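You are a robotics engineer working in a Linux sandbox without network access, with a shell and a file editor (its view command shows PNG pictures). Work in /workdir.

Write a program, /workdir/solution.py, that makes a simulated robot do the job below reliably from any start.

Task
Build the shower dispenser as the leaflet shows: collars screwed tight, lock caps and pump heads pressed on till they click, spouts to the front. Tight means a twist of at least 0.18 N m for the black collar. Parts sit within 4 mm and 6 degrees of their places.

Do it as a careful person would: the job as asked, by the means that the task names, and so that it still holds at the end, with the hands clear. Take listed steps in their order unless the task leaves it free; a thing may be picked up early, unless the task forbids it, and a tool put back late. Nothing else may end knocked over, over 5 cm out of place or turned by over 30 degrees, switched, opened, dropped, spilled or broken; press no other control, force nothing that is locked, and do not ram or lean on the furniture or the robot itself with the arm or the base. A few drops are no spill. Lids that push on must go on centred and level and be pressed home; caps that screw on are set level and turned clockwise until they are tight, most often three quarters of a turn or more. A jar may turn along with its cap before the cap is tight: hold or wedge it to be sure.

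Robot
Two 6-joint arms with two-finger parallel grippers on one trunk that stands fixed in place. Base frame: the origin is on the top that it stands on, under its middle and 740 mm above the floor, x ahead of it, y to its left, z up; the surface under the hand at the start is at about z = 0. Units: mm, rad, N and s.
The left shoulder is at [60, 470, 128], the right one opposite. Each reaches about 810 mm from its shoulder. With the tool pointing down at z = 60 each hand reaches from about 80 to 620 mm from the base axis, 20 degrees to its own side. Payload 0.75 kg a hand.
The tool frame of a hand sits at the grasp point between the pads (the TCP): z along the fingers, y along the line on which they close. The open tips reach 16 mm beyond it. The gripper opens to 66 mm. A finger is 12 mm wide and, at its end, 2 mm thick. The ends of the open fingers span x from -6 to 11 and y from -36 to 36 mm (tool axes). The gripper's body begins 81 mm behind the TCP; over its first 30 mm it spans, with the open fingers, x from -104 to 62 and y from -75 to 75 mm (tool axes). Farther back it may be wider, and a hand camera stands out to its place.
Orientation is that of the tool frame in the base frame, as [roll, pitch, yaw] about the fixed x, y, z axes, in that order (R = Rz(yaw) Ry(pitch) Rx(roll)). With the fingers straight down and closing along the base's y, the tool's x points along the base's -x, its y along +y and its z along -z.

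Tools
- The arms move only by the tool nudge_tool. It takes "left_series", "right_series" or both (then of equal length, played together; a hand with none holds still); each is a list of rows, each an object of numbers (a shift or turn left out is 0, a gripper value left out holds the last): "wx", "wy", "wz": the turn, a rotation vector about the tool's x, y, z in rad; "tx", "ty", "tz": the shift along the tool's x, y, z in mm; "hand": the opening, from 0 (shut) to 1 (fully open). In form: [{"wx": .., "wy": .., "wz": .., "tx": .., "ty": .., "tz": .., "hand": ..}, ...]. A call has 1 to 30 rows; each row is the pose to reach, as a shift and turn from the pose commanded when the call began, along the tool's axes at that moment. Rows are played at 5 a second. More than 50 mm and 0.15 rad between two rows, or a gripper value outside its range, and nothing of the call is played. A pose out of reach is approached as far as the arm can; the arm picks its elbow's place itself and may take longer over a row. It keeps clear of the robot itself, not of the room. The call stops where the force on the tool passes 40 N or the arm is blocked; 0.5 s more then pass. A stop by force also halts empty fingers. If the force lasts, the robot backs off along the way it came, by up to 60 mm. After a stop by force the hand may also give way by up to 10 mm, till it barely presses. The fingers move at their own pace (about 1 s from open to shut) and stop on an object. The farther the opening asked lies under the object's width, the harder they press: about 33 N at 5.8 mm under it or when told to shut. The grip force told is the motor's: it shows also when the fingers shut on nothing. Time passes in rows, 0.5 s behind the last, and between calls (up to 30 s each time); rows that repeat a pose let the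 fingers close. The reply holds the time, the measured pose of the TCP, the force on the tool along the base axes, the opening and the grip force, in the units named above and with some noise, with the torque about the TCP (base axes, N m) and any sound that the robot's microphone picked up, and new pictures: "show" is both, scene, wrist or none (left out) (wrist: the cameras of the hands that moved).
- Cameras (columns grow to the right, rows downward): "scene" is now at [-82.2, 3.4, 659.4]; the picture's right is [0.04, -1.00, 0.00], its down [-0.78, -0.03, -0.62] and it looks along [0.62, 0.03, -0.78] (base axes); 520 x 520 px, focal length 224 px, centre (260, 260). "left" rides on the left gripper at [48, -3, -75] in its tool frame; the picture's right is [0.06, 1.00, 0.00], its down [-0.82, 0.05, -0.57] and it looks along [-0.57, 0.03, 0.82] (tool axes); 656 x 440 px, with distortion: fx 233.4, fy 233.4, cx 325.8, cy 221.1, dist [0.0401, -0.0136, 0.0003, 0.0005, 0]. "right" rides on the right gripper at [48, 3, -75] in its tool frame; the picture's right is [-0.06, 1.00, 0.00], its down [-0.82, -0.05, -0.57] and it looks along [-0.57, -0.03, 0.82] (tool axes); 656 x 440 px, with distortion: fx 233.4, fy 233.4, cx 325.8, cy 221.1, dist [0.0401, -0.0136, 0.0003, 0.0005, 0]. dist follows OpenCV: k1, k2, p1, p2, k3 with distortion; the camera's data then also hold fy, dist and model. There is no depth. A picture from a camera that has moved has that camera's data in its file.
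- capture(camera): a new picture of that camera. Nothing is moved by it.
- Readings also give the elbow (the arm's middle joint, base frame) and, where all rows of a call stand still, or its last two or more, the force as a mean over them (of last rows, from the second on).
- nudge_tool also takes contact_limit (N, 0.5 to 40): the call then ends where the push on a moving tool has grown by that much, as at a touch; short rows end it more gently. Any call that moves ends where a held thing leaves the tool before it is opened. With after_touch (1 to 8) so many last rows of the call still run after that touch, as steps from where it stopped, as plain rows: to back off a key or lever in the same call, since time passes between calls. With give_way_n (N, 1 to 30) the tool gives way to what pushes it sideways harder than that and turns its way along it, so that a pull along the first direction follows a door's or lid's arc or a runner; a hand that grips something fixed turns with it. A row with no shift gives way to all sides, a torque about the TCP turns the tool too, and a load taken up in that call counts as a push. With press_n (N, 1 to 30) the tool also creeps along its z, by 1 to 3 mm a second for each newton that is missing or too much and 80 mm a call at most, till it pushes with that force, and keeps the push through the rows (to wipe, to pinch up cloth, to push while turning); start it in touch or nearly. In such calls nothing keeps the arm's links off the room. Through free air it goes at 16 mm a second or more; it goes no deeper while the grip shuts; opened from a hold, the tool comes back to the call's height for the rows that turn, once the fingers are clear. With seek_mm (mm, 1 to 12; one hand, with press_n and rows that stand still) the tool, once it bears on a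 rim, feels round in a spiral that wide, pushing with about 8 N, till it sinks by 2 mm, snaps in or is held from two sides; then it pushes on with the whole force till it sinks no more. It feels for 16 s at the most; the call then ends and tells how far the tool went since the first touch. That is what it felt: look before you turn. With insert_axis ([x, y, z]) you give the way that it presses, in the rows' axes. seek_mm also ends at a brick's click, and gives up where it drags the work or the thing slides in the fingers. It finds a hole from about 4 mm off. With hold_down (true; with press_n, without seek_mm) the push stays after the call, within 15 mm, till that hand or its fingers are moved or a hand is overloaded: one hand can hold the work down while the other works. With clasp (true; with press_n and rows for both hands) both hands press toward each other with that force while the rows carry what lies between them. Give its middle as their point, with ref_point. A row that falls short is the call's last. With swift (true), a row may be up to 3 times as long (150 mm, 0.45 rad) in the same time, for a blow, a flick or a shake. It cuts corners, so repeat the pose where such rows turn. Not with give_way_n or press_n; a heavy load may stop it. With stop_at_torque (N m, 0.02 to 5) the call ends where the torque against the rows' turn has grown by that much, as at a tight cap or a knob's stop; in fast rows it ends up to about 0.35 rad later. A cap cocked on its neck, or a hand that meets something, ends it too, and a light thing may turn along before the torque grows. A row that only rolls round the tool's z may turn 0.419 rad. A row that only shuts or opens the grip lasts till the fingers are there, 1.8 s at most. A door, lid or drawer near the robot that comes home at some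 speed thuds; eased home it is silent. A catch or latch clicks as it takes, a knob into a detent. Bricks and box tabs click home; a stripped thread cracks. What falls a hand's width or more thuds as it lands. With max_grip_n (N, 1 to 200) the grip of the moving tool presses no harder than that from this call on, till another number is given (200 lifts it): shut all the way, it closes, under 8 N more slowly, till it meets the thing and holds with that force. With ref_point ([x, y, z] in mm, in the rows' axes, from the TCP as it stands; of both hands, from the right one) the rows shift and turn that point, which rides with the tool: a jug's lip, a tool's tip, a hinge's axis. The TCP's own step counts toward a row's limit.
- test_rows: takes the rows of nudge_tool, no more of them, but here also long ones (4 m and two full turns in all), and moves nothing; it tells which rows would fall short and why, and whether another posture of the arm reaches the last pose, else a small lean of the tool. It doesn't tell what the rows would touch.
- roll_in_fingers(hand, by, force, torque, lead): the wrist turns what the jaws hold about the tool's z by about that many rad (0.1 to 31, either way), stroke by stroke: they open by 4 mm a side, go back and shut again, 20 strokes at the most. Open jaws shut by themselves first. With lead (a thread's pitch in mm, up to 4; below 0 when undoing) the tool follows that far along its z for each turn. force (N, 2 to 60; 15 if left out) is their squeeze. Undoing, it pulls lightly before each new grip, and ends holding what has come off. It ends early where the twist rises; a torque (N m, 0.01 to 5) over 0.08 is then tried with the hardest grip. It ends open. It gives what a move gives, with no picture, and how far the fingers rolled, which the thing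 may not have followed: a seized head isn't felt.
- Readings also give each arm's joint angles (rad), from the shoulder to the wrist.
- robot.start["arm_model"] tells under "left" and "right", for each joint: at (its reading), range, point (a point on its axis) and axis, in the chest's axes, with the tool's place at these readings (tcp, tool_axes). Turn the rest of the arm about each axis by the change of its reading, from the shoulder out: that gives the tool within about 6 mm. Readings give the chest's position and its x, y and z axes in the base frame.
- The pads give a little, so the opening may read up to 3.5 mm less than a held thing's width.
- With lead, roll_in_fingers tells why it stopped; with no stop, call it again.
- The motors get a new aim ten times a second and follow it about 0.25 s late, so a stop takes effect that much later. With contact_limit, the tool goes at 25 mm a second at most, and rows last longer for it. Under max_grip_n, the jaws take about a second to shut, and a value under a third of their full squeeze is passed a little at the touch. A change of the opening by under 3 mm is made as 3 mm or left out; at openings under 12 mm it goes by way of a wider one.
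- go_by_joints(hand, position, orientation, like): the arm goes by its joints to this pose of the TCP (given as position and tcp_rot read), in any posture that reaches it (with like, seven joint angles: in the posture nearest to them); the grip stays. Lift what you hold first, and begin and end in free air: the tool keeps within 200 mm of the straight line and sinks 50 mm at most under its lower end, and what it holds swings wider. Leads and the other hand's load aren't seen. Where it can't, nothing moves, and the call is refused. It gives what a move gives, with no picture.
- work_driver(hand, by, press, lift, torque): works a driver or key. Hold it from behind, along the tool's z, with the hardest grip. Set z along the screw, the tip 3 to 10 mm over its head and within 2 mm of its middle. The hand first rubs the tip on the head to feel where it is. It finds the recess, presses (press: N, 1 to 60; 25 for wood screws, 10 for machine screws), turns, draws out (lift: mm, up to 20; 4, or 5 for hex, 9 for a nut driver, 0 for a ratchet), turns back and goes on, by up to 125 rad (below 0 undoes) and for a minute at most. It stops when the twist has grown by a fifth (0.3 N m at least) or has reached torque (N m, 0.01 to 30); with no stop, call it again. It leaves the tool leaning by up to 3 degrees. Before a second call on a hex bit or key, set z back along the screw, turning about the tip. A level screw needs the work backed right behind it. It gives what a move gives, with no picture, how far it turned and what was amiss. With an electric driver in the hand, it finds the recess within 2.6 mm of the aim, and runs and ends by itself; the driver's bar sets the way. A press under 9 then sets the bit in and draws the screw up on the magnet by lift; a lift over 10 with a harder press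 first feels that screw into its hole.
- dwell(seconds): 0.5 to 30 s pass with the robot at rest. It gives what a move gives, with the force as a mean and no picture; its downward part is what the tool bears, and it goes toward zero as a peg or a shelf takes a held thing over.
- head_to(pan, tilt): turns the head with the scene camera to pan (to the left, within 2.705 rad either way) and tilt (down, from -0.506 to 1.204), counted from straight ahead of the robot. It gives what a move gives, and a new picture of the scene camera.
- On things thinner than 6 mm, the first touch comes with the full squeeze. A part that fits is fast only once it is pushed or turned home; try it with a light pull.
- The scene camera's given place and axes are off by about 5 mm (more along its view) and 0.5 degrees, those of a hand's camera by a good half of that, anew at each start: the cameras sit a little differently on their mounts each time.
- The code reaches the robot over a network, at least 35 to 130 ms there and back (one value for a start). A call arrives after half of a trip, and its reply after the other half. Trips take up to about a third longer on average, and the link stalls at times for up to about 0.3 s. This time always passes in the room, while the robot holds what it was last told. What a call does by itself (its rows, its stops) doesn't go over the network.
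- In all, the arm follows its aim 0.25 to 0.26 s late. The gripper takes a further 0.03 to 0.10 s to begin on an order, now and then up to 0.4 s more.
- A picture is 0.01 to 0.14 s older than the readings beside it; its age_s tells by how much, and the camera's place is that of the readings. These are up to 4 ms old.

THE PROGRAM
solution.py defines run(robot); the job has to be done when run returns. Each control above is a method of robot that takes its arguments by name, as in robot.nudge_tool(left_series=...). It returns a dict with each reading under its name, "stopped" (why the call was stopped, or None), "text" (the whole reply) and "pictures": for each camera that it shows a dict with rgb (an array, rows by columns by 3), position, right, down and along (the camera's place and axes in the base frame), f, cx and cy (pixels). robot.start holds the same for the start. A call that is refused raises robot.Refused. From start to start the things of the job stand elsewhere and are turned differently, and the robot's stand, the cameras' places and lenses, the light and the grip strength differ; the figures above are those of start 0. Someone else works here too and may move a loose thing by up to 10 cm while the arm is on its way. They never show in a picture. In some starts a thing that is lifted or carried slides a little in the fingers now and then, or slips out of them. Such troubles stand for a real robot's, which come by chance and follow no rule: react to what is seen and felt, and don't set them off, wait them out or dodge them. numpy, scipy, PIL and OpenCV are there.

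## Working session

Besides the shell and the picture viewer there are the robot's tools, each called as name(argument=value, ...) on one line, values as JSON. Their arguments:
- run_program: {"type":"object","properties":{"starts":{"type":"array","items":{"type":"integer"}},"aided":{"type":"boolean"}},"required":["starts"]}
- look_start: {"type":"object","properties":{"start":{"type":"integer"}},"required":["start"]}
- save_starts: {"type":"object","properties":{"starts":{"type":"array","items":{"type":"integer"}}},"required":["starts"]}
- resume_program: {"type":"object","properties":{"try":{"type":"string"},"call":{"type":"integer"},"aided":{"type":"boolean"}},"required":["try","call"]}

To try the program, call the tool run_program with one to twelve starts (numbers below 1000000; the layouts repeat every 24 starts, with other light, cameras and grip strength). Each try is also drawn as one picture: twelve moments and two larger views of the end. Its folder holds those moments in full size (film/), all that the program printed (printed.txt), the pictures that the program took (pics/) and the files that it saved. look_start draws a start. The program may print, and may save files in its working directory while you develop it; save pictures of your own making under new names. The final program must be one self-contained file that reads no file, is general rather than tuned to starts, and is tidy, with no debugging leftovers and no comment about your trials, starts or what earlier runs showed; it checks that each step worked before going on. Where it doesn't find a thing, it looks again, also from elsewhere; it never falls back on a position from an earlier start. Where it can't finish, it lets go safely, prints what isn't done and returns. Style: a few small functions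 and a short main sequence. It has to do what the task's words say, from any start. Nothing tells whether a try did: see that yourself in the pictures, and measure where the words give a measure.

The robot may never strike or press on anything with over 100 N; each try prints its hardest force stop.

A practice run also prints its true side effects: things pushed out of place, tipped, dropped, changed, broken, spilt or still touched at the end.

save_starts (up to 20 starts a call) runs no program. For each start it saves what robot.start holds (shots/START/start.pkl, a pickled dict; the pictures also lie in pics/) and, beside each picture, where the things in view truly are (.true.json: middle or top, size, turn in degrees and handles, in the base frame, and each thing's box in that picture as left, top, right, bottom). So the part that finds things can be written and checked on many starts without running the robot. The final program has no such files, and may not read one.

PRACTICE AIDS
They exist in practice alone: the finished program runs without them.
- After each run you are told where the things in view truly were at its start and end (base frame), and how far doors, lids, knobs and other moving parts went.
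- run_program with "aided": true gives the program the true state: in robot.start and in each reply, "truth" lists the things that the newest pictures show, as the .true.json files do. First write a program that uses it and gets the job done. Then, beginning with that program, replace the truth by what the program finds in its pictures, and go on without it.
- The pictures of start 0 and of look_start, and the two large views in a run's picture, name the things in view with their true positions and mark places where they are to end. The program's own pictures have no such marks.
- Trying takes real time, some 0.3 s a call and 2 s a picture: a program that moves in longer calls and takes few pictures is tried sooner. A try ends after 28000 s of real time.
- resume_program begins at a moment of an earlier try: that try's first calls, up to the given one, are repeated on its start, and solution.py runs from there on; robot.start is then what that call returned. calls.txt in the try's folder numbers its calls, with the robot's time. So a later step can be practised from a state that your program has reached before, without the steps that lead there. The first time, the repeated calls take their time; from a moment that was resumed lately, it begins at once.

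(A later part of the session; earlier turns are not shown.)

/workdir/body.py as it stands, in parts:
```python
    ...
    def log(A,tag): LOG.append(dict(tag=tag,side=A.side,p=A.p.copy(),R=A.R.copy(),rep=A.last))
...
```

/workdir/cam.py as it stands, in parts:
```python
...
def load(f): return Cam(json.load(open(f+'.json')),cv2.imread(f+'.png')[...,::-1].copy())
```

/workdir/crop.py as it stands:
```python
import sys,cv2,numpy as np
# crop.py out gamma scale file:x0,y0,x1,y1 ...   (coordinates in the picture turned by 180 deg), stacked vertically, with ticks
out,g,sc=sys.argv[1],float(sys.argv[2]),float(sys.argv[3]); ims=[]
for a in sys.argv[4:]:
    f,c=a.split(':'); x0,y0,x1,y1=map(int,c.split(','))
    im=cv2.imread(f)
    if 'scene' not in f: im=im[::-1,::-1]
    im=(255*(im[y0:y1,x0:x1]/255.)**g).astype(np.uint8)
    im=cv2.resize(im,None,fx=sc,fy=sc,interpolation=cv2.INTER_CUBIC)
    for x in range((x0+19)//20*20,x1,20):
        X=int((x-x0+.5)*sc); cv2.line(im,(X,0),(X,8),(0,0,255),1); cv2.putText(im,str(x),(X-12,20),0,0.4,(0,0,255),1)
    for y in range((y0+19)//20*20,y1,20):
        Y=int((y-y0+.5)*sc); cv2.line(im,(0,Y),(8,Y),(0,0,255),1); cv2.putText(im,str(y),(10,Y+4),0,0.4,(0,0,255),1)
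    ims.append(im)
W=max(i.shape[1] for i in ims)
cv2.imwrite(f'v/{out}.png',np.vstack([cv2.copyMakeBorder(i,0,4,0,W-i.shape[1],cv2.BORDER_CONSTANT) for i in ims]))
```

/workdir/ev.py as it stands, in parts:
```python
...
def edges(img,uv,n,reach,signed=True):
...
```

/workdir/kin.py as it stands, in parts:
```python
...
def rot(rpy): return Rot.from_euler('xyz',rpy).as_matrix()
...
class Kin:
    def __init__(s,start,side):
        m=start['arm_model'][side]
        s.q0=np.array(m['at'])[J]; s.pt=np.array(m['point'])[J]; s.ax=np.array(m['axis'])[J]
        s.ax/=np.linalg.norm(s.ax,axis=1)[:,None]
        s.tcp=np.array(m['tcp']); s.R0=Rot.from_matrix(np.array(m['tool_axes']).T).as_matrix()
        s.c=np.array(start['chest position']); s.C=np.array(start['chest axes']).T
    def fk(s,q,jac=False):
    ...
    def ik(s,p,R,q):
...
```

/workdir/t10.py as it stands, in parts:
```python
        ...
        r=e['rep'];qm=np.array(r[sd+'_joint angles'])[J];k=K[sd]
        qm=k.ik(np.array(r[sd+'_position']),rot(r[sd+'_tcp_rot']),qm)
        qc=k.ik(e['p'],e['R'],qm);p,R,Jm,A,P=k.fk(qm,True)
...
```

View /workdir/v/a.png

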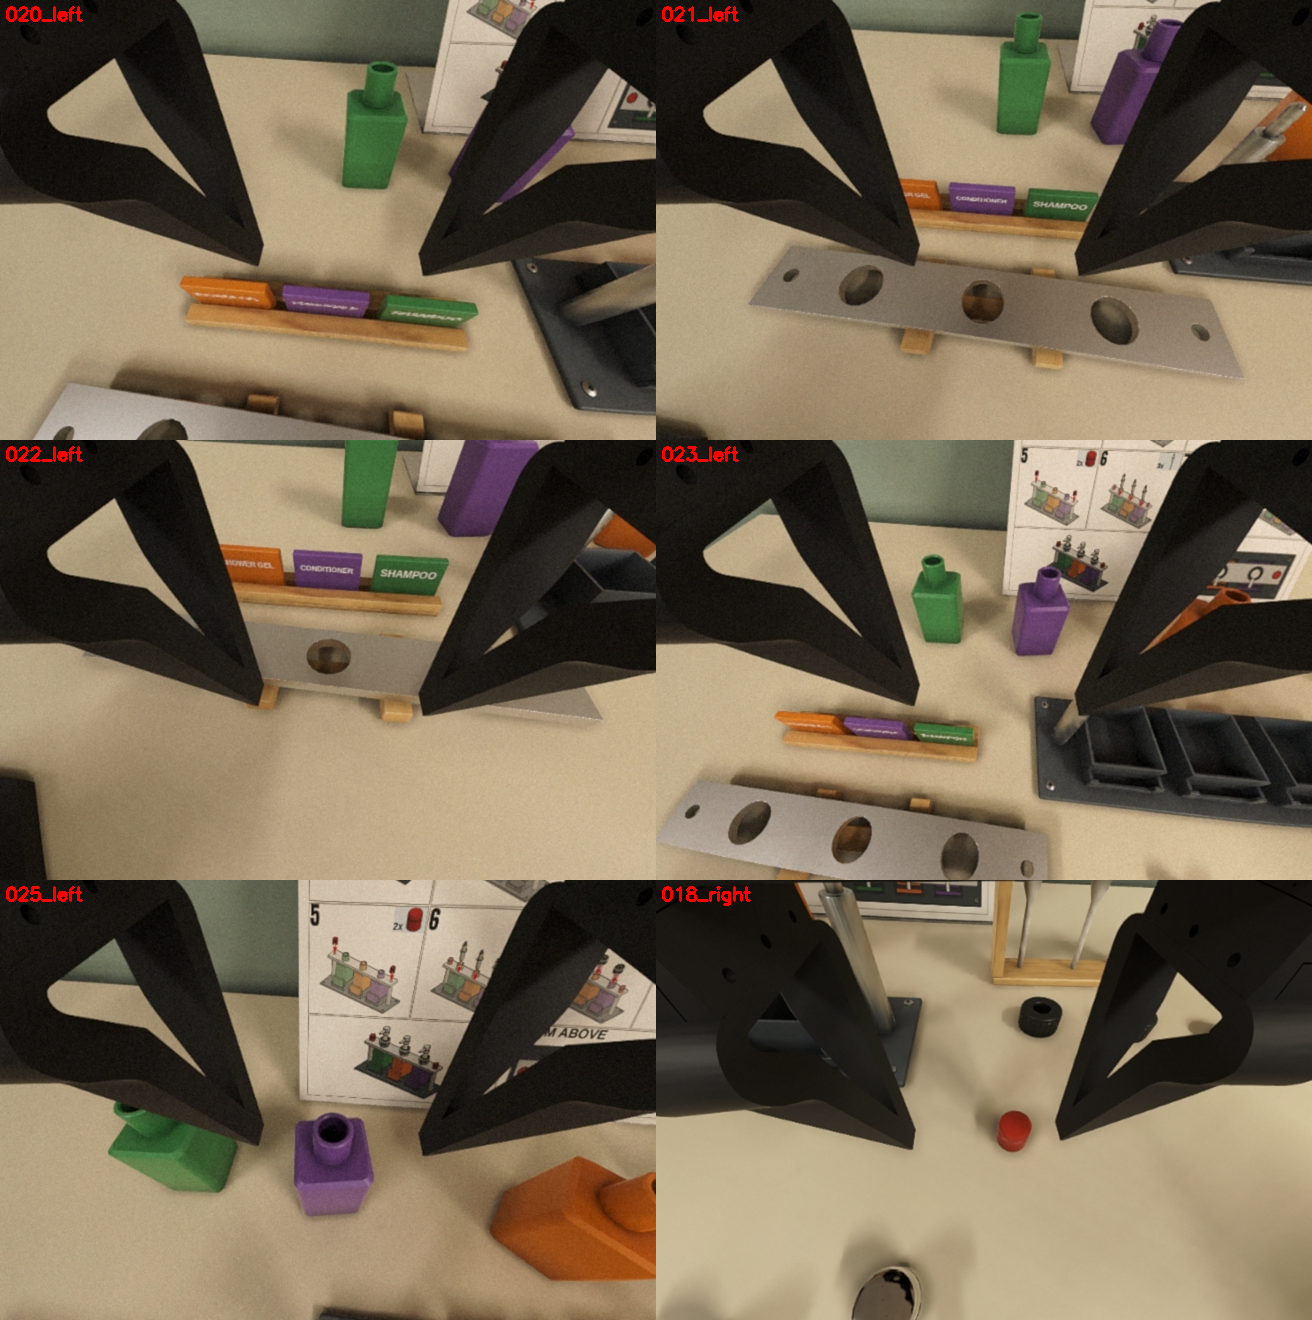

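View /workdir/v/b.png

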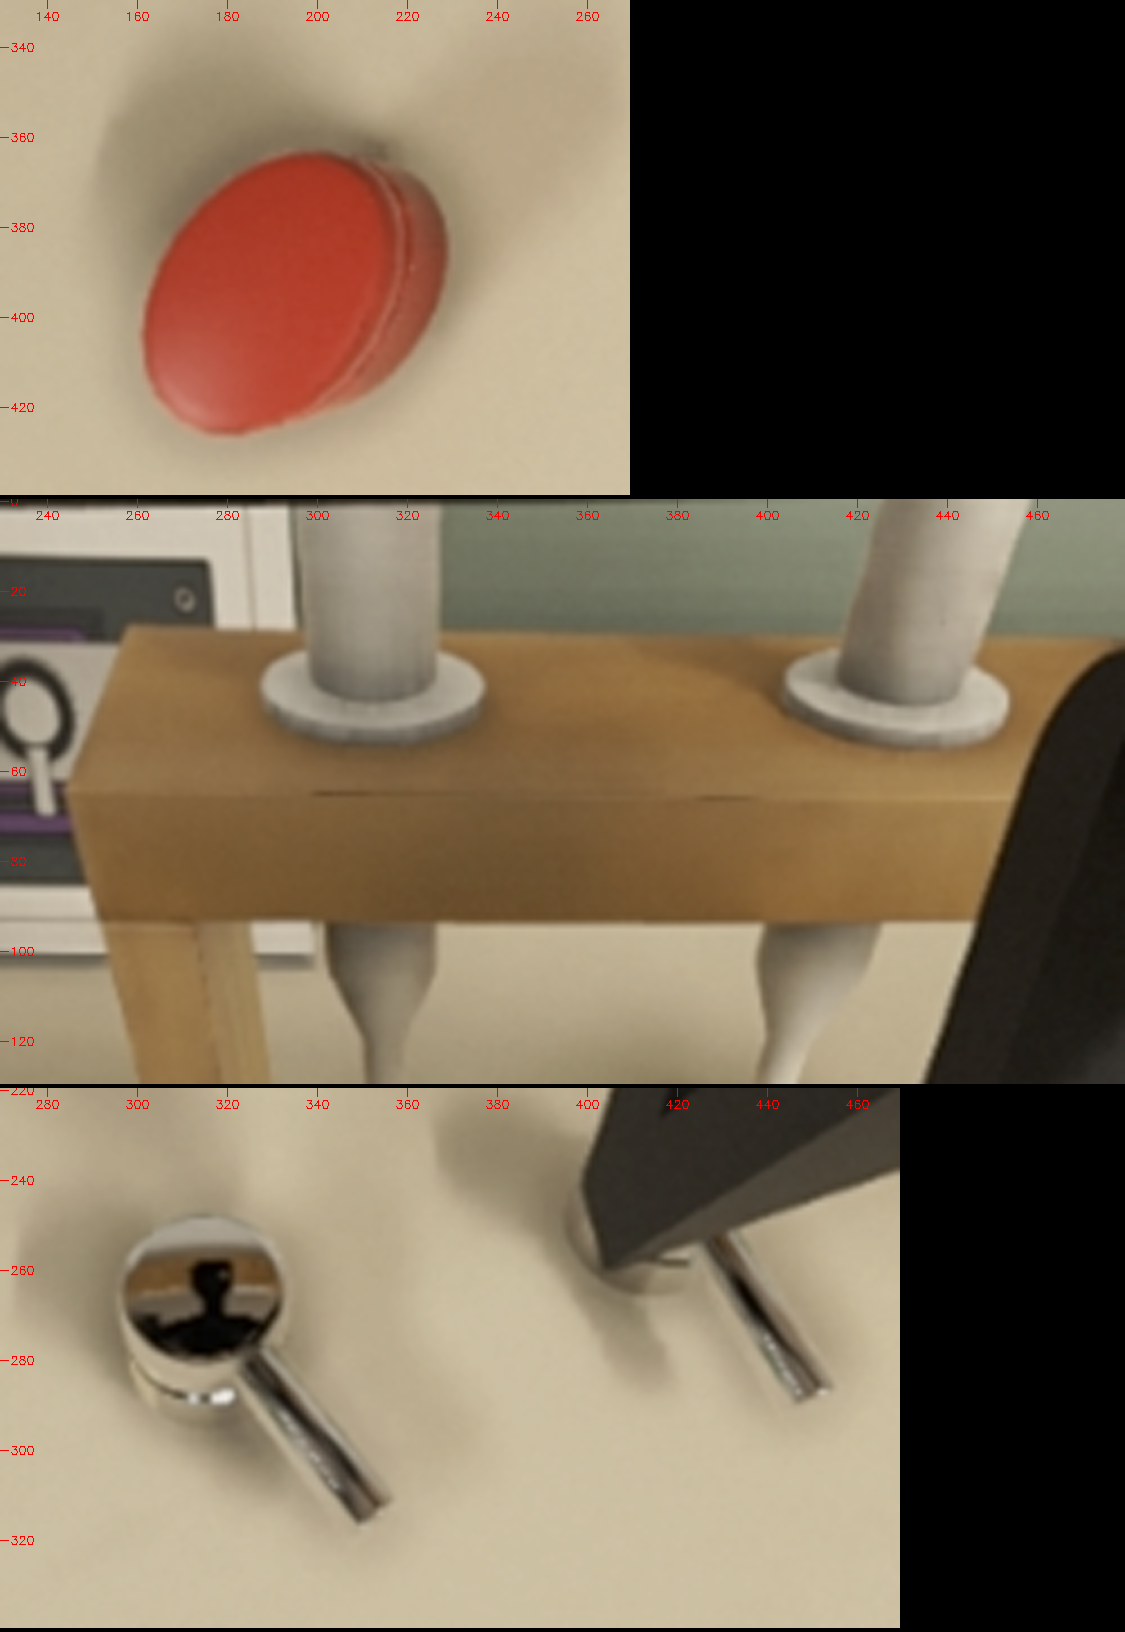

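```bash
mkdir -p /workdir/src && cd /workdir && cat > src/a_geom.py <<'E'
"""Builds the shower dispenser: finds each part, fits its outline in the hand cameras, and sets it in place.

Lengths are in mm and angles in rad. A pose is a 4 x 4 matrix in the robot's base frame.
"""
import copy
import itertools

import cv2
import numpy as np
from numpy.linalg import inv, norm
from scipy.optimize import least_squares
from scipy.spatial import ConvexHull
from scipy.spatial.transform import Rotation


class Trouble(Exception):
    """A step that did not work out."""


# ---------------------------------------------------------------- geometry

def frame(shift=(0, 0, 0), turn=(0, 0, 0)):
    pose = np.eye(4)
    pose[:3, :3] = cv2.Rodrigues(np.array(turn, float))[0]
    pose[:3, 3] = shift
    return pose


def upright(x, y, z=0.0, yaw=0.0):
    return frame((x, y, z), (0, 0, yaw))


def raised(pose, height):
    return upright(0, 0, height) @ pose


def twist(pose):
    """The shift and the rotation vector of a pose."""
    return np.r_[pose[:3, 3], Rotation.from_matrix(pose[:3, :3]).as_rotvec()]


def gap(pose, goal):
    """The shift and the turn, along the base axes, that lead from a pose to the goal."""
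    return np.r_[goal[:3, 3] - pose[:3, 3], twist(goal @ inv(pose))[3:]]


def shifted(pose, step):
    moved = frame(turn=step[3:]) @ pose
    moved[:3, 3] = pose[:3, 3] + step[:3]
    return moved


def yaw_of(pose):
    return np.arctan2(pose[1, 0] - pose[0, 1], pose[0, 0] + pose[1, 1])


def lean_of(pose):
    return np.arccos(np.clip(pose[2, 2], -1, 1))


def wrap(angle, period=2 * np.pi):
    return (angle + period / 2) % period - period / 2


def apply(pose, points):
    return np.asarray(points, float) @ pose[:3, :3].T + pose[:3, 3]


class Solid:
    """A convex body: corners, face planes, and edges with the normals of the two faces that meet in each."""

    def __init__(self, points):
        self.points = np.array(points, float)
        hull = ConvexHull(self.points)
        self.planes = np.unique(hull.equations.round(5), axis=0)
        normals = hull.equations[:, :3]
        rows = np.array([(face[k - 1], face[k - 2], i, j) for i, face in enumerate(hull.simplices)
                         for k, j in enumerate(hull.neighbors[i]) if i < j and normals[i] @ normals[j] < 0.9999])
        self.edges, self.normals = rows[:, :2], normals[rows[:, 2:]]

    def moved(self, pose):
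        other = copy.copy(self)
        other.points = apply(pose, self.points)
        other.normals = self.normals @ pose[:3, :3].T
        other.planes = self.planes @ inv(pose)
        return other

    def distance(self, points):
        return (points @ self.planes[:, :3].T + self.planes[:, 3]).max(-1)

    def hides(self, eye, points, margin=0.7):
        if not len(self.planes):
            return np.zeros(len(points), bool)
        rate = (points - eye) @ self.planes[:, :3].T + 1e-9
        meets = (margin - self.planes[:, 3] - self.planes[:, :3] @ eye) / rate
        return np.where(rate < 0, meets, 0).max(1) < np.where(rate > 0, meets, 1).min(1).clip(max=1)


class Wire(Solid):
    """Lines that show from above, such as the rim of a hole; they hide nothing."""

    def __init__(self, points, closed=True):
        self.points = np.array(points, float)
        count = len(self.points)
        self.edges = np.array([(i, (i + 1) % count) for i in range(count - (not closed))])
        self.normals = np.tile([[0.0, 0, 1], [0, 0, -1]], (len(self.edges), 1, 1))
        self.planes = np.zeros((0, 4))


def circle(radius, z, x=0.0, y=0.0):
    return [(x + radius * np.cos(a), y + radius * np.sin(a), z) for a in np.arange(28) * np.pi / 14]


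def square(half, z, y=0.0, bevel=0.0):
    corners = [(half, half - bevel), (half - bevel, half)] if bevel else [(half, half)]
    return [tuple(apply(upright(0, y, z, k * np.pi / 2), (*c, 0))) for k in range(4) for c in corners]


def lathe(*profile, y=0.0):
    """A round solid from (radius, height) pairs."""
    return Solid([p for radius, z in profile for p in circle(radius, z, y=y)])


def block(x, y, z):
    return Solid(list(itertools.product(x, y, z)))


def placed(solids, pose):
    return [solid.moved(pose) for solid in solids]
E
cat > src/b_vision.py <<'E'


# ---------------------------------------------------------------- outlines in pictures

class View:
    """A picture, freed of distortion, with its camera's pose and the solids that stand in front of everything."""

    def __init__(self, picture, pose=None, hiders=()):
        self.focal, self.centre = picture["f"], np.array([picture["cx"], picture["cy"]])
        lens = np.array([[self.focal, 0, self.centre[0]], [0, self.focal, self.centre[1]], [0, 0, 1]])
        rgb = np.asarray(picture["rgb"], np.float32)
        self.size = np.array(rgb.shape[1::-1])
        maps = cv2.initUndistortRectifyMap(lens, np.array(picture.get("dist", [0] * 5), float), None, lens,
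                                           rgb.shape[1::-1], cv2.CV_32FC1)
        self.rgb = cv2.GaussianBlur(cv2.remap(rgb, *maps, cv2.INTER_CUBIC, borderMode=cv2.BORDER_REPLICATE), (0, 0), 0.6)
        self.grain = 0.6 + np.median(norm(self.rgb[2:] - self.rgb[:-2], axis=2))
        if pose is None:
            axes = Rotation.from_matrix(np.array([picture[k] for k in ("right", "down", "along")]).T)
            pose = frame(picture["position"], axes.as_rotvec())
        self.pose, self.hiders, self._ridges = pose, list(hiders), None

    def project(self, points):
        seen = apply(inv(self.pose), points)
        return seen[..., :2] / np.maximum(seen[..., 2:], 1.0) * self.focal + self.centre

    def on_level(self, pixels, z):
        """Where the rays through these pixels meet the level plane at height z."""
        flat = (np.asarray(pixels, float) - self.centre) / self.focal
        rays = np.concatenate([flat, np.ones_like(flat[..., :1])], -1) @ self.pose[:3, :3].T
        return self.pose[:3, 3] + rays * (z - self.pose[2, 3]) / np.minimum(rays[..., 2:], -1e-3)

    def inside(self, pixels, border=8):
        return ((pixels > border) & (pixels < self.size - border)).all(-1)

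    def ridges(self):
        """For each of eight directions, how clearly each pixel lies on an edge that faces that way."""
        if self._ridges is None:
            dx, dy = (cv2.Sobel(self.rgb, cv2.CV_32F, *d, scale=0.25) for d in ((1, 0), (0, 1)))
            slopes = [norm(np.float32(np.cos(a)) * dx + np.float32(np.sin(a)) * dy, axis=2) for a in np.arange(8) * np.pi / 8]
            self._ridges = np.array([cv2.GaussianBlur((s - slopes[k - 4]).clip(0) / (s + np.float32(5 * self.grain)), (0, 0), 1.2)
                                     for k, s in enumerate(slopes)])
        return self._ridges


def outline(view, solids, hiders, spacing=3.0):
    """Points along the edges of the solids that the view shows, and the edges' directions."""
    eye, found = view.pose[:3, 3], []
    for k, solid in enumerate(solids):
        a, b = solid.points[solid.edges.T]
        facing = ((eye - a)[:, None] * solid.normals).sum(2) > 0
        sharp = (solid.normals[:, 0] * solid.normals[:, 1]).sum(1) < 0.5
        shown = (facing[:, 0] != facing[:, 1]) | (facing.all(1) & sharp)
        lengths = np.minimum(norm(view.project(a) - view.project(b), axis=1), 900) * shown
        ends = np.cumsum(lengths)
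        marks = np.arange(spacing / 2, ends[-1], spacing)
        i = np.searchsorted(ends, marks)
        share = (ends[i] - marks) / lengths[i]
        found.append(np.c_[a[i] + share[:, None] * (b - a)[i], (b - a)[i], np.full(len(i), k)])
    found = np.vstack(found)
    found = found[view.inside(view.project(found[:, :3])) & (apply(inv(view.pose), found[:, :3])[:, 2] > 15)]
    for k, solid in enumerate([*solids, *hiders, *view.hiders]):
        found = found[(found[:, 6] == k) | ~solid.hides(eye, found[:, :3])]
    return found[:, :3], found[:, 3:6] / norm(found[:, 3:6], axis=1, keepdims=True)


def linearise(view, points, directions, pivot):
    """Pixels and edge normals of the points, and how the pixels move as the pivot shifts and turns."""
    pixels = view.project(points)
    along = view.project(points + 0.01 * directions) - pixels
    normals = along[:, ::-1] * (1, -1) / (norm(along, axis=1, keepdims=True) + 1e-12)
    rates = [(view.project(apply(pivot @ frame(d[:3], d[3:]) @ inv(pivot), points)) - pixels) * 1e4 for d in 1e-4 * np.eye(6)]
    return pixels, normals, np.stack(rates, -1)


def nearest_edges(view, pixels, normals, reach):
    """How far along each normal the clearest nearby edge lies, and its weight from 0 to 1."""
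    steps = np.arange(-reach - 1.5, reach + 1.6, 0.5)
    profile = 0
    for aside in (-1, 0, 1):
        line = pixels[:, None] + steps[:, None] * normals[:, None] + aside * (normals[:, ::-1] * (1, -1))[:, None]
        profile += cv2.remap(view.rgb, line.astype(np.float32), None, cv2.INTER_LINEAR, borderMode=cv2.BORDER_REPLICATE) / 3
    slope, steps = norm(profile[:, 3:] - profile[:, :-3], axis=2), steps[1:-2] + 0.25
    before, here, after = slope[:, :-2], slope[:, 1:-1], slope[:, 2:]
    clear = (here / (here + 6 * view.grain)) * (here >= before) * (here > after) * (here > 1.5 * view.grain)
    pick = np.arange(len(pixels)), np.argmax(clear * np.exp(-0.5 * (steps[1:-1] / reach) ** 2), 1)
    bend = np.minimum(before[pick] - 2 * here[pick] + after[pick], -1e-6)
    return steps[1:-1][pick[1]] + 0.25 * np.clip((before[pick] - after[pick]) / bend, -1, 1), clear[pick]


def coarse_search(view, pixels, normals, rates, spread):
    """The step within about twice the spread that lays the most of the outline on edges."""
    few = slice(None, None, 1 + len(pixels) // 200)
    pixels, rates = pixels[few], rates[few]
    facing = np.round(np.arctan2(normals[few, 1], normals[few, 0]) * 8 / np.pi).astype(int) % 8
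    dice = np.random.default_rng(0)
    fine = np.minimum(spread / 2, 2 / (np.sqrt((rates ** 2).sum(1).mean(0)) + 1e-9))
    steps = dice.uniform(-2, 2, (int(np.clip(np.prod(2 * spread / fine) / 10, 400, 20000)), 6)) * spread
    for scale in (1.0, 0.5, 0.25, 0):
        at = np.rint(pixels + (steps @ rates.reshape(-1, 6).T).reshape(len(steps), -1, 2)).astype(int).clip(0, view.size - 1)
        scores = view.ridges()[facing, at[..., 1], at[..., 0]].mean(1) - 0.003 * ((steps / spread) ** 2).sum(1)
        best = steps[np.argsort(-scores)[:20]]
        steps = np.vstack([best, np.repeat(best, 30, 0) + dice.normal(size=(600, 6)) * fine * scale])
    return best[0]


class Fit:
    """Lays solids over a view. They may shift and turn about the pivot's axes by about the given spread.

    move carries them to where they are seen; match is the share of their outline that lies on edges there.
    """

    def __init__(self, view, solids, pivot, spread, hiders=(), search=True):
        spread = np.array(spread, float)
        self.step, self.move, self.match, self.count = np.zeros(6), np.eye(4), 0.0, 0
        self.covariance = np.diag(spread ** 2)
        for reach in [0] * search + [3, 2, 1.5, 1.5]:
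            points, directions = outline(view, placed(solids, self.move), hiders)
            if len(points) < 12:
                self.match = 0.0
                return
            pixels, normals, rates = linearise(view, points, directions, pivot @ frame(self.step[:3]))
            if reach:
                self.refine(*nearest_edges(view, pixels, normals, reach), (normals[..., None] * rates).sum(1), spread, reach / 3)
            else:
                self.step = coarse_search(view, pixels, normals, rates, spread)
            self.move = pivot @ frame(self.step[:3], self.step[3:]) @ inv(pivot)

    def refine(self, offsets, clear, rates, spread, scale):
        change = np.zeros(6)
        for _ in range(5):
            misses = offsets - rates @ change
            weighted = rates.T * clear / (1 + (misses / scale) ** 2) / (2 * scale) ** 2
            self.covariance = inv(weighted @ rates + np.diag(spread ** -2))
            change = self.covariance @ (weighted @ offsets - self.step / spread ** 2)
        self.step = self.step + change
        self.match, self.count = np.mean((np.abs(misses) < 0.8) & (clear > 0.25)), len(offsets)
E
cat > dv.py <<'E'
# dev helpers
import sys,glob,pickle,json,time,os
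for f in sorted(glob.glob('/workdir/src/[a-y]_*.py')): exec(compile(open(f).read(),f,'exec'))
np.set_printoptions(precision=2,suppress=True,linewidth=200)
def pic(f):
    d=json.load(open(f+'.json')); d['rgb']=cv2.imread(f+'.png')[...,::-1]; return d
def overlay(view,solids,hiders=(),scale=1,gamma=.7,crop=None,text='',flip=True,spacing=3.):
    im=(255*(view.rgb.clip(0,255)/255)**gamma).astype(np.uint8)[...,::-1]
    uv=view.project(outline(view,solids,hiders,spacing)[0]) if len(solids) else np.zeros((0,2))
    o=np.zeros(2)
    if crop is not None:
        c=(uv.min(0)+uv.max(0))/2 if len(uv) else view.size/2; h=np.array(crop)
        o=np.clip(c-h/2,0,view.size-h).astype(int); im=im[o[1]:o[1]+h[1],o[0]:o[0]+h[0]]
    im=cv2.resize(im,None,fx=scale,fy=scale,interpolation=cv2.INTER_CUBIC)
    for u in (uv-o+.5)*scale-.5: cv2.circle(im,tuple(np.rint(u).astype(int).tolist()),int(scale>=2),(255,255,0),-1)
    if flip: im=im[::-1,::-1].copy()
    cv2.putText(im,text,(4,14),0,.45,(0,0,255),1)
    return im
def sheet(ims,cols,name='a'):
    H=max(i.shape[0] for i in ims);W=max(i.shape[1] for i in ims)
    ims=[cv2.copyMakeBorder(i,0,H-i.shape[0]+2,0,W-i.shape[1]+2,cv2.BORDER_CONSTANT) for i in ims]
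    while len(ims)%cols: ims.append(ims[0]*0)
    cv2.imwrite(f'/workdir/v/{name}.png',np.vstack([np.hstack(ims[i:i+cols]) for i in range(0,len(ims),cols)]))
E
P=runs/004_start0/pics; python3 crop.py b 0.45 4 $P/007_right.png:220,100,420,260 $P/005_right.png:200,230,540,400; python3 - <<'E'
import pickle,numpy as np
np.set_printoptions(precision=2,suppress=True)
print(pickle.load(open('/workdir/fingG.pkl','rb'))[0])
L=pickle.load(open('/workdir/runs/005_start0/log.pkl','rb'))
print([(e['tag'],e['side'],list(e['rep'].get('pictures',{}))) for e in L if e['rep'].get('pictures')])
e=[e for e in L if e['rep'].get('pictures')][2]; print(e['rep'].keys(), [ (k,v) for k,v in list(e['rep']['pictures'].values())[0].items() if k!='rgb'])
E
```

```text
[[ -1.13   0.02  16.  ]
 [-26.13   7.04 -51.32]
 [  8.57   0.06  16.  ]
 [  8.57   2.03  16.  ]
 [ 18.62  24.31 -34.61]
 [ 24.39  11.62 -43.26]
 [ 24.58  10.21 -43.31]]
[('start', 'left', ['scene', 'right', 'left']), ('view', 'right', ['right']), ('view', 'right', ['right']), ('view', 'right', ['right']), ('view', 'right', ['right']), ('view', 'right', ['right']), ('view', 'right', ['right']), ('view', 'right', ['right']), ('view', 'right', ['right']), ('view', 'right', ['right']), ('view', 'right', ['right']), ('view', 'right', ['right']), ('view', 'right', ['right']), ('view', 'right', ['right']), ('view', 'right', ['right']), ('fing', 'right', ['right']), ('fing', 'right', ['right']), ('fing', 'right', ['right']), ('view', 'left', ['left']), ('view', 'left', ['left']), ('view', 'left', ['left']), ('view', 'left', ['left']), ('view', 'left', ['left']), ('view', 'left', ['left']), ('view', 'left', ['left']), ('view', 'left', ['left']), ('view', 'left', ['left']), ('view', 'left', ['left']), ('view', 'left', ['left']), ('view', 'left',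 ['left']), ('view', 'left', ['left']), ('view', 'left', ['left']), ('fing', 'left', ['left']), ('fing', 'left', ['left']), ('fing', 'left', ['left'])]
dict_keys(['stopped', 'text', 'time', 'left_position', 'left_tcp_rot', 'left_force', 'left_ft_torque', 'left_width', 'left_grip_force', 'left_joint angles', 'left_elbow', 'right_position', 'right_tcp_rot', 'right_force', 'right_ft_torque', 'right_width', 'right_grip_force', 'right_joint angles', 'right_elbow', 'right hand out of reach, approached as far as the arm can', "right joints allow a turn about the tool's z of", 'chest position', 'chest axes', 'head pan, tilt', 'truth', 'pictures']) [('position', array([274. ,   7.5, 270.1])), ('right', array([ 0.05,  1.  , -0.02])), ('down', array([ 0.83, -0.04,  0.56])), ('along', array([ 0.56, -0.04, -0.83])), ('f', 233.4), ('cx', 325.8), ('cy', 221.1), ('fy', 233.4), ('dist', array([ 0.04, -0.01,  0.  ,  0.  ,  0.  ])), ('model', 'radial'), ('age_s', 0.049)]
```

View /workdir/v/b.png

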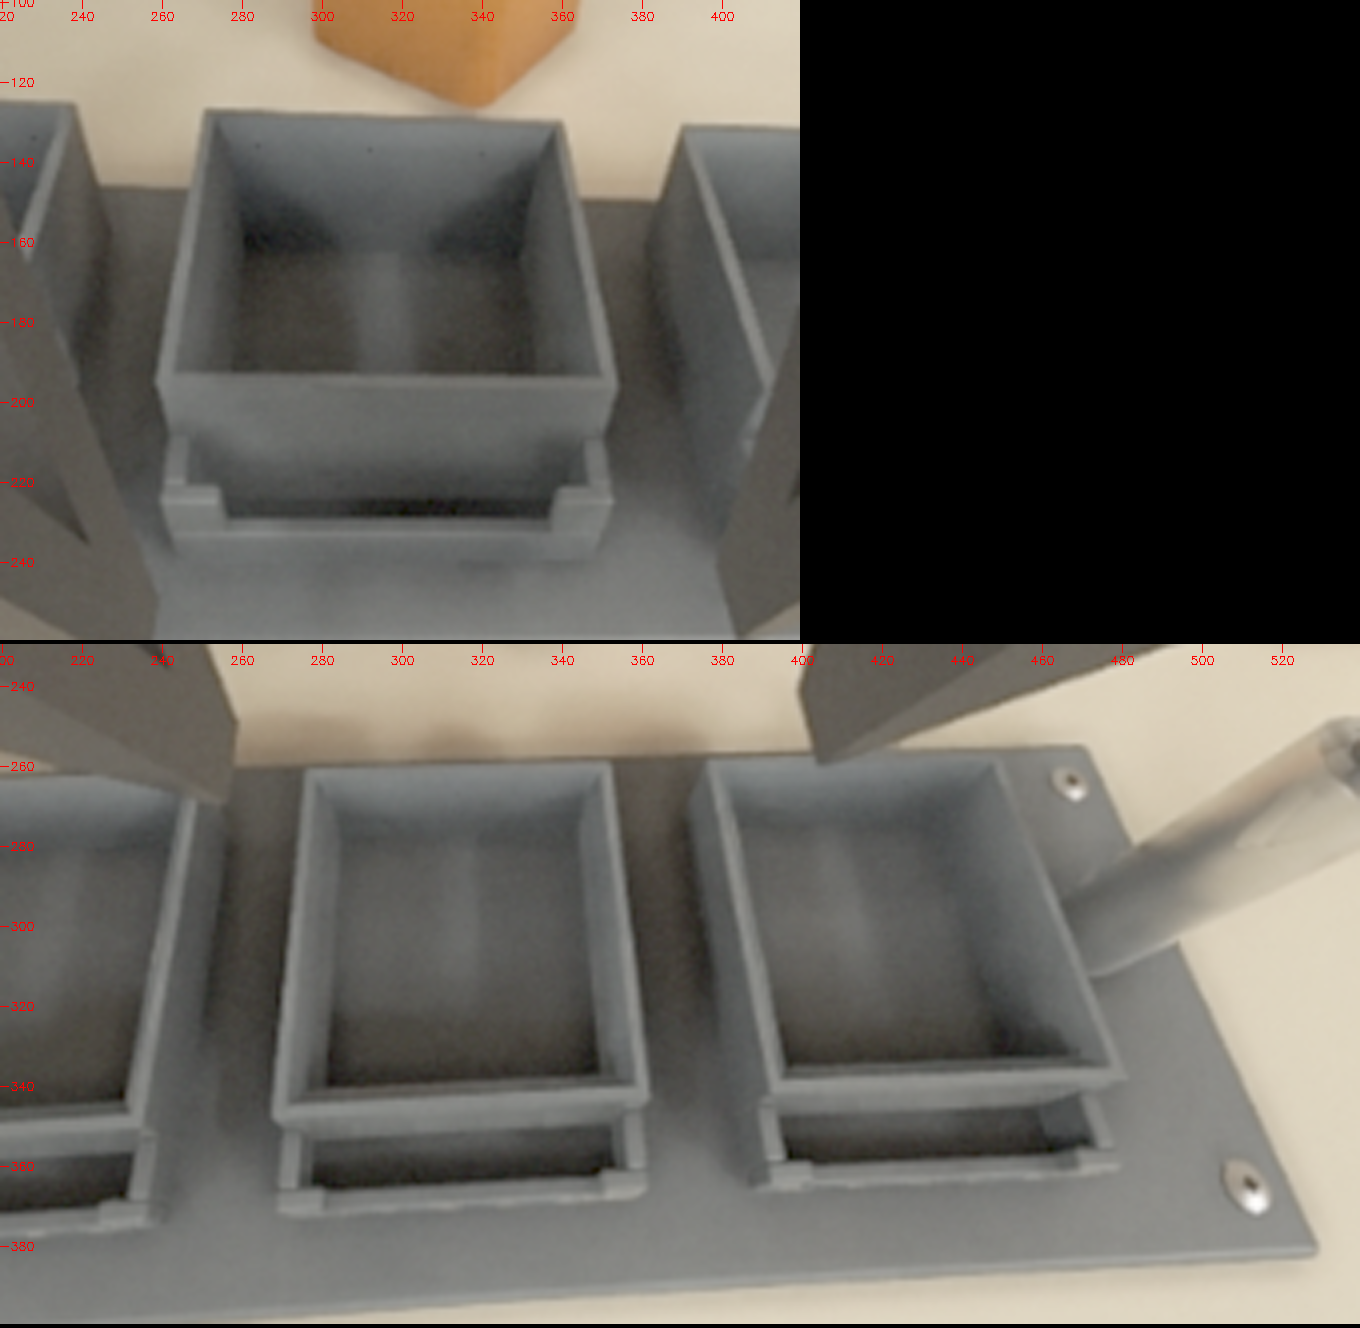

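```bash
cd /workdir && cat > t11.py <<'E'
import pickle,numpy as np
from kin import *
D=[]
for s in (0,6,18):
    L=pickle.load(open(f'runs/006_start{s}/log.pkl','rb'))
    st=L[0]['rep'];K={k:Kin(st,k) for k in('left','right')};prev={}
    for e in L:
        sd=e['side']
        if sd+'_joint angles' not in e['rep']: continue
        r=e['rep'];qm=np.array(r[sd+'_joint angles'])[J];k=K[sd]
        qm=k.ik(np.array(r[sd+'_position']),rot(r[sd+'_tcp_rot']),qm)
        qc=k.ik(e['p'],e['R'],qm);p,R,Jm,A,P=k.fk(qm,True)
        if e['tag']=='near': D.append(dict(e=qc-qm,mv=qm-prev[sd],J=Jm[2],q=qm))
        prev[sd]=qm
e,mv,Jz,q=[np.array([d[k] for d in D]) for k in('e','mv','J','q')]
for j in(1,2,4):
  for sg in(1,-1):
    m=mv[:,j]*sg>.004
    for X in(np.c_[np.ones(len(e)),Jz[:,j]/1000],np.c_[np.ones(len(e)),Jz[:,j]/1000,Jz[:,4]/1000],np.c_[np.ones(len(e)),Jz[:,[1,2,4]]/1000]):
        c=np.linalg.lstsq(X[m],e[m,j]*1000,rcond=None)[0];print(j,sg,c,(e[m,j]*1000-X[m]@c).std().round(2),end='   |  ')
    print(Jz[:,j].min(),Jz[:,j].max())
k=K['left'];print(k.fk(np.zeros(6),True)); k=K['right'];print(k.fk(np.zeros(6),True)[3:])
E
python3 t11.py
```

```text
1 1 [15.48 41.26] 2.36   |  1 1 [  9.57  27.69 -33.26] 2.01   |  1 1 [  1.1   27.   -27.68  -6.35] 2.01   |  -515.2553802319424 -271.7961084554032
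1 -1 [ 15.11 127.42] 3.54   |  1 -1 [  3.72 102.17 -66.54] 2.36   |  1 -1 [-21.78 100.22 -83.2   15.16] 2.35   |  -515.2553802319424 -271.7961084554032
2 1 [ 0.62 -2.08] 2.97   |  2 1 [ 2.34  3.73 -5.78] 2.97   |  2 1 [-2.73 -3.33 -9.    5.15] 2.97   |  -399.8913834431743 -269.87917648507903
2 -1 [-3.96 29.52] 4.09   |  2 -1 [-36.64 -80.52 109.96] 4.07   |  2 -1 [ -80.06  -21.63 -197.07  213.14] 3.96   |  -399.8913834431743 -269.87917648507903
4 1 [2.12 2.1 ] 2.83   |  4 1 [2.12 1.05 1.05] 2.83   |  4 1 [-16.46  -7.7  -52.27  49.08] 2.82   |  -101.25616825110079 27.58381323722567
4 -1 [-4.37 19.55] 2.94   |  4 -1 [-4.37  9.78  9.78] 2.94   |  4 -1 [  42.52   10.18  144.82 -120.75] 2.87   |  -101.25616825110079 27.58381323722567
(array([119.25, 470.1 , 927.77]), array([[ 1.,  0., -0.],
       [-0.,  1.,  0.],
       [ 0., -0.,  1.]]), array([[  0.07, 799.77, 499.72,  -0.02, 199.72,  -0.01],
       [-59.44,   0.3 ,   0.19,   0.06,   0.06,   0.02],
       [  0.  , -59.44,   0.04,  -0.  ,   0.04,  -0.  ],
       [  0.  ,  -0.  ,  -0.  ,   0.  ,  -0.  ,   0.  ],
       [  0.  ,   1.  ,   1.  ,  -0.  ,   1.  ,  -0.  ],
       [ -1.  ,   0.  ,  -0.  ,  -1.  ,  -0.  ,  -1.  ]]), array([[ 0.,  0., -1.],
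       [-0.,  1.,  0.],
       [-0.,  1., -0.],
       [ 0., -0., -1.],
       [-0.,  1., -0.],
       [ 0., -0., -1.]]), array([[ 59.81, 470.02,  80.  ],
       [ 59.81, 470.02, 128.  ],
       [119.29, 470.09, 428.05],
       [119.32, 470.1 , 628.04],
       [119.29, 470.1 , 728.05],
       [119.28, 470.1 , 832.76]]))
(array([[ 0.,  0.,  1.],
       [-0.,  1.,  0.],
       [-0.,  1., -0.],
       [-0.,  0.,  1.],
       [-0.,  1., -0.],
       [-0., -0.,  1.]]), array([[  60.19, -469.98,   80.  ],
       [  60.19, -469.98,  128.  ],
       [ 119.76, -469.95,  428.06],
       [ 119.79, -469.93,  628.05],
       [ 119.76, -469.95,  728.02],
       [ 119.78, -469.97,  832.72]]))
```

```bash
cd /workdir && cat > src/c_arm.py <<'E'


# ---------------------------------------------------------------- arms

OPEN = 66.0
REACH = 596.0
STIFFNESS = np.array([43, 265, 227, 10, 37, 10]) * 1000.0
MOUNTS = {"left": frame((47.7, -3.1, -75.3), (-0.4902, -0.4616, 1.4601)),
          "right": frame((47.7, 3.1, -75.3), (-0.4691, -0.4982, 1.5746))}
FINGER = [(-1.1, 0, 16), (8.6, 0, 16), (8.6, 2, 16), (-1.1, 2, 16), (18.6, 24.3, -34.6), (-31, 8, -62), (-31, 30, -62),
          (0, 30, -66), (19, 5.5, -34.6)]
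KNUCKLE = [(x, y, z) for y in (7, 27) for x, z in ((24.5, -44), (26, -64), (-20, -64), (17, -33))]
FINGER_LINES = [[(-2.1, 0.3, 13.3), (-21.1, 5.6, -37.9)], [(0.8, 0, 16), (6.6, 0, 16)], [(9.1, 3.1, 13.5), (16.6, 19.8, -24.5)]]


def both_fingers(points, width):
    return [(np.array(points) + (0, width / 2, 0)) * (1, side, 1) for side in (1, -1)]


def pointing(point, heading, tilt=0.0):
    """A tool pose with the fingers down, swung toward the heading by the tilt; the camera is on the near side."""
    return upright(*point, heading) @ frame(turn=(0, np.pi - tilt, 0))


class Arm:
    """One arm. Its joints are: swing, shoulder, elbow, forearm roll, wrist bend and tool roll.

    The readings are off by joint offsets and a shift, which are learnt from pictures of the dispenser's base.
    """

    def __init__(self, robot, side):
        self.robot, self.side = robot, side
        model = robot.start["arm_model"][side]
        chest = np.eye(4)
        chest[:3] = np.c_[np.transpose(robot.start["chest axes"]), robot.start["chest position"]]
        shoulder, elbow, wrist, tcp = np.array([*(model["point"][k] for k in (1, 3, 5)), model["tcp"]])
        self.root = chest @ frame(shoulder)
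        self.shoulder = self.root[:3, 3]
        self.links = norm(elbow - shoulder), norm(wrist - elbow), norm(tcp - wrist)
        self.errors, self.sightings, self.mount = np.zeros(9), [], MOUNTS[side]
        self.way, self.trim = np.zeros(6), np.zeros((2, 6))
        self.read(robot.start)
        self.aim, self.lost = self.joints, True

    def chain(self, joints):
        """The tool's pose at these joint angles, and its rate of change with each."""
        pose, axes, points = self.root, [], []
        for angle, axis, length in zip(joints, (2, 1, 1, 2, 1, 2), (0, *self.links[:2], 0, self.links[2], 0)):
            axes.append(pose[:3, axis])
            points.append(pose[:3, 3])
            pose = pose @ frame(turn=angle * np.eye(3)[axis]) @ frame((0, 0, length))
        return pose, np.c_[np.cross(axes, pose[:3, 3] - np.array(points)), axes].T

    def unchain(self, pose):
        upper, fore, hand = self.links
        pose = inv(self.root) @ pose
        x, y, z = apply(pose, (0, 0, -hand))
        elbow = np.arccos(np.clip((x * x + y * y + z * z - upper ** 2 - fore ** 2) / (2 * upper * fore), -1, 1))
        shoulder = np.arctan2(np.hypot(x, y), z) - np.arctan2(fore * np.sin(elbow), upper + fore * np.cos(elbow))
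        swing = np.arctan2(y, x)
        r = inv(upright(0, 0, 0, swing) @ frame(turn=(0, shoulder + elbow, 0))) @ pose
        return np.array([swing, shoulder, elbow, np.arctan2(r[1, 2], r[0, 2]), lean_of(r), np.arctan2(r[2, 1], -r[2, 0])])

    def pose_at(self, joints, errors):
        return frame(errors[6:]) @ self.chain(joints + errors[:6])[0]

    def joints_for(self, pose):
        return self.unchain(frame(-self.errors[6:]) @ pose) - self.errors[:6]

    @property
    def pose(self):
        return self.pose_at(self.joints, self.errors)

    def span(self, pose):
        """How far the wrist is from the shoulder at this tool pose."""
        return norm(apply(pose, (0, 0, -self.links[2])) - self.shoulder - self.errors[6:])

    def within_reach(self, pose):
        """The pose, with the tool leant outward as far as the arm needs to get there."""
        axis = np.cross(pose[:3, 3] - self.shoulder, (0, 0, 1))
        for _ in range(200):
            if self.span(pose) <= REACH:
                return pose
            pose = shifted(pose, np.r_[0, 0, 0, 0.005 * axis / norm(axis)])
        raise Trouble(f"the {self.side} arm cannot reach that far")

    def read(self, reply):
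        turn = Rotation.from_euler("xyz", reply[self.side + "_tcp_rot"]).as_rotvec()
        self.joints = self.unchain(frame(reply[self.side + "_position"], turn))
        self.width, self.reply = reply[self.side + "_width"], reply

    def lag(self, joints, way):
        """How far the command has to lead each joint against friction and sag, as it moves the given way."""
        lever = -self.chain(joints)[1][2] / 1000
        ahead = np.array([2.8, 9.6 - 27.7 * lever[1] + 33.3 * lever[4], 1.3, 2.9, 2.1, 3.0]) / 1000 + self.trim[0]
        behind = np.array([-2.8, 3.7 - 102 * lever[1] + 66.5 * lever[4], -13.5, -2.9, -4.4 - 19.5 * lever[4], -3.0]) / 1000 + self.trim[1]
        return (ahead * (1 + way) + behind * (1 - way)) / 2

    def rows(self, aims):
        """Rows that lead through the commanded joint angles, each within the limits of a step."""
        path, last = [], self.aim
        for aim in aims:
            step = gap(self.chain(last)[0], self.chain(aim)[0])
            count = int(max(norm(step[:3]) / 42, norm(step[3:]) / 0.13)) + 1
            path += [last + (aim - last) * (k + 1) / count for k in range(count)]
            last = aim
        return path

    def play(self, aims, opening=None, **limits):
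        """Sends commanded joint angles to the arm; tells whether it got through them all."""
        path = self.rows(aims)
        for first in range(0, len(path), 30):
            origin, part = inv(self.chain(self.aim)[0]), path[first:first + 30]
            series = [dict(zip(("tx", "ty", "tz", "wx", "wy", "wz"), twist(origin @ self.chain(aim)[0]).tolist())) for aim in part]
            for row in series if opening is not None else ():
                row["hand"] = min(1.0, opening / OPEN)
            self.read(self.robot.nudge_tool(**{self.side + "_series": series}, **limits))
            self.aim = part[-1]
            if self.reply["stopped"] or "out of reach" in self.reply["text"]:
                self.aim, self.lost = self.joints, True
                return False
        return True

    def follow(self, path, push=0.0, free=True, **options):
        """Goes through joint angles, bearing down with the push (N). In free air the lag's trim is learnt."""
        start, last, aims = self.joints, self.joints, []
        for joints in path:
            self.way = np.clip(self.way + (joints - last) / 0.001, -1, 1)
            aims.append(joints + self.lag(joints, self.way) - push * self.chain(joints)[1][2] / STIFFNESS)
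            last = joints
        done = self.play(aims, **options)
        if done and free and not self.lost:
            asked = (np.abs(last - start) > 0.002) & (np.abs(self.way) == 1)
            self.trim += 0.5 * asked * np.array([self.way > 0, self.way < 0]) * np.clip(last - self.joints, -0.01, 0.01)
        return done

    def path_to(self, goal, pace):
        """Joint angles along a smooth way to the goal, at most pace mm apart, easing in and out."""
        start, goal = self.pose, self.within_reach(goal)
        ends = np.array([self.joints, self.joints_for(goal)])
        offsets = np.array([start[:3, 3], goal[:3, 3]]) - self.shoulder
        polar = np.c_[np.hypot(*offsets.T[:2]), np.arctan2(offsets[:, 1], offsets[:, 0]), offsets[:, 2]]
        length = max(norm(offsets[1] - offsets[0]) / pace, np.abs(ends[1] - ends[0])[3:].max() / 0.13)
        path = []
        for time in np.linspace(0, 1, int(1.5 * length) + 4)[1:]:
            share = time * time * (3 - 2 * time)
            pose = self.pose_at((1 - share, share) @ ends, self.errors)
            radius, azimuth, z = (1 - share, share) @ polar
            pose[:3, 3] = self.shoulder + (radius * np.cos(azimuth), radius * np.sin(azimuth), z)
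            path.append(self.joints_for(self.within_reach(pose)))
        return path

    def move(self, goal, pace=35.0, **options):
        return self.follow(self.path_to(goal, pace), **options)

    def go(self, goal, pace=35.0, **options):
        """A move through free air."""
        if not self.move(goal, pace, **options):
            raise Trouble(f"the {self.side} arm was stopped: {self.reply['stopped']}")

    def settle(self, goal, point=(0, 0, 0), within=0.5, turn=0.01, tries=4):
        """Brings a point of the tool to where the goal has it; the light wrist joints take the finest steps."""
        goal = self.within_reach(goal)
        for _ in range(tries):
            miss = gap(self.pose @ frame(point), goal @ frame(point))
            if norm(miss[:2]) < within and abs(miss[2]) < 3 * within and norm(miss[3:]) < turn:
                return
            step = self.joints_for(goal) - self.joints
            if np.abs(step).max() < 0.03:
                pose, rates = self.chain(self.joints + self.errors[:6])
                rates[:3] += np.cross(rates[3:].T, pose[:3, :3] @ point).T
                weights = np.array([1, 1, 0.33, *[within / turn] * 3])
                used = (np.abs(step) > 0.0035) | (np.arange(6) > 2)
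                step = np.linalg.lstsq(weights[:, None] * rates * used, weights * miss, rcond=None)[0]
            self.follow([self.joints + share * step for share in (0.5, 0.85, 1)])

    def regain(self):
        """Tells the arm its command afresh, in free air, after a call that left it unknown."""
        if self.lost:
            aim = self.joints + self.lag(self.joints, self.way)
            pose = self.chain(aim)[0]
            self.read(self.robot.go_by_joints(hand=self.side, position=pose[:3, 3].tolist(), like=self.reply[self.side + "_joint angles"],
                                              orientation=Rotation.from_matrix(pose[:3, :3]).as_euler("xyz").tolist()))
            self.aim, self.lost = aim, False

    def grip(self, opening):
        self.play([self.aim], opening)

    def look(self):
        reply = self.robot.capture(camera=self.side)
        self.read(reply)
        fingers = [Solid(points) for piece in (FINGER, KNUCKLE) for points in both_fingers(piece, self.width)]
        return View(reply["pictures"][self.side], self.pose @ self.mount, placed(fingers, self.pose))

    def find_mount(self, views):
        """Fixes the camera's place on the hand from the open fingers' edges in these views."""
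        lines = [Wire(points, closed=False) for line in FINGER_LINES for points in both_fingers(line, self.width)]
        steps = []
        for view in map(copy.copy, views):
            view.pose, view.hiders = MOUNTS[self.side], []
            fit = Fit(view, lines, view.pose, (4, 4, 4, 0.003, 0.003, 0.003))
            steps += [fit.step] * (fit.match > 0.6)
        step = np.median(steps or [np.zeros(6)], axis=0)
        self.mount = MOUNTS[self.side] @ inv(frame(step[:3], step[3:]))

    def learn(self, view, fit, pivot):
        """Refines the joint offsets with a view in which the base was fitted about the pivot."""
        noise = fit.covariance + np.diag(np.array([0.6, 0.6, 0.6, 0.003, 0.003, 0.003]) ** 2)
        self.sightings.append((self.joints, inv(pivot) @ fit.move @ pivot, inv(pivot) @ view.pose, pivot, inv(np.linalg.cholesky(noise))))
        self.calibrate()

    def calibrate(self):
        spread = np.array([0.04, 0.03, 0.03, 0.03, 0.04, 0.04, 12, 12, 5])

        def misses(errors):
            seen = [weights @ twist(inv(pivot) @ self.pose_at(joints, errors) @ self.mount @ inv(camera) @ move)
                    for joints, move, camera, pivot, weights in self.sightings[-24:]]
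            return np.r_[np.ravel(seen), errors / spread]

        self.errors = least_squares(misses, self.errors, loss="soft_l1", x_scale=spread).x
E
cat > src/d_parts.py <<'E'


# ---------------------------------------------------------------- the parts' shapes

POCKETS = {"green": 80.0, "orange": 0.0, "purple": -80.0}
POSTS = (128.0, -128.0)
BASE = [block((-54.1, 44.9), (-150, 150), (0, 5)),
        *(block((-30.3, 30.3), (y - 30.3, y + 30.3), (4, 32)) for y in POCKETS.values()),
        *(block((-41.3, -30), (y - 30.3, y + 30.3), (4, 20)) for y in POCKETS.values()),
        *(lathe((7.8, 4), (7.8, 88.7), y=y) for y in POSTS), *(lathe((3.9, 88), (3.9, 103), (2, 105.5), y=y) for y in POSTS)]
E
cat > t12.py <<'E'
from dv import *
class Fake:
    def __init__(s,start): s.start=start
    def capture(s,camera): return s.rep
ims=[]
for run in ('005_start0','005_start6'):
  L=pickle.load(open(f'runs/{run}/log.pkl','rb')); rb=Fake(L[0]['rep']); B=upright(341,0)
  for side in('right','left'):
    A=Arm(rb,side); E=[e for e in L if e['tag']=='view' and e['side']==side and e['rep'].get('pictures')]
    V=[]
    for e in E[:5]: rb.rep=e['rep'];V.append(A.look())
    t=time.time();A.find_mount(V);print(side,twist(inv(MOUNTS[side])@A.mount),time.time()-t)
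    for i,e in enumerate(E):
        rb.rep=e['rep'];t=time.time();v=A.look();S=placed(BASE,B)
        piv=A.pose; piv=frame(piv[:3,3])
        f=Fit(v,S,piv,(8,8,8,.05,.05,.05) if i==0 else (4,4,4,.02,.02,.02) if i<3 else (2,2,2,.01,.01,.01))
        t1=time.time()
        if f.match>.5:A.learn(v,f,piv)
        print(i,f.step*[1,1,1,57,57,57],'%.2f'%f.match,f.count,np.sqrt(np.diag(f.covariance))*[1,1,1,57,57,57],'%.1f %.1f'%(t1-t,time.time()-t1))
        if i in(0,5,9) : ims.append(overlay(v,placed(S,f.move),scale=.75,text=f'{run}{side}{i}'))
    print(A.errors*([1000]*6+[1]*3))
sheet(ims,3)
E
python3 t12.py
```

```text
Traceback (most recent call last):
  File "/workdir/t12.py", line 12, in <module>
    t=time.time();A.find_mount(V);print(side,twist(inv(MOUNTS[side])@A.mount),time.time()-t)
                  ~~~~~~~~~~~~^^^
  File "/workdir/src/c_arm.py", line 202, in find_mount
    steps += [fit.step] * (fit.match > 0.6)
             ~~~~~~~~~~~^~~~~~~~~~~~~~~~~~~
TypeError: can't multiply sequence by non-int of type 'numpy.bool'
```

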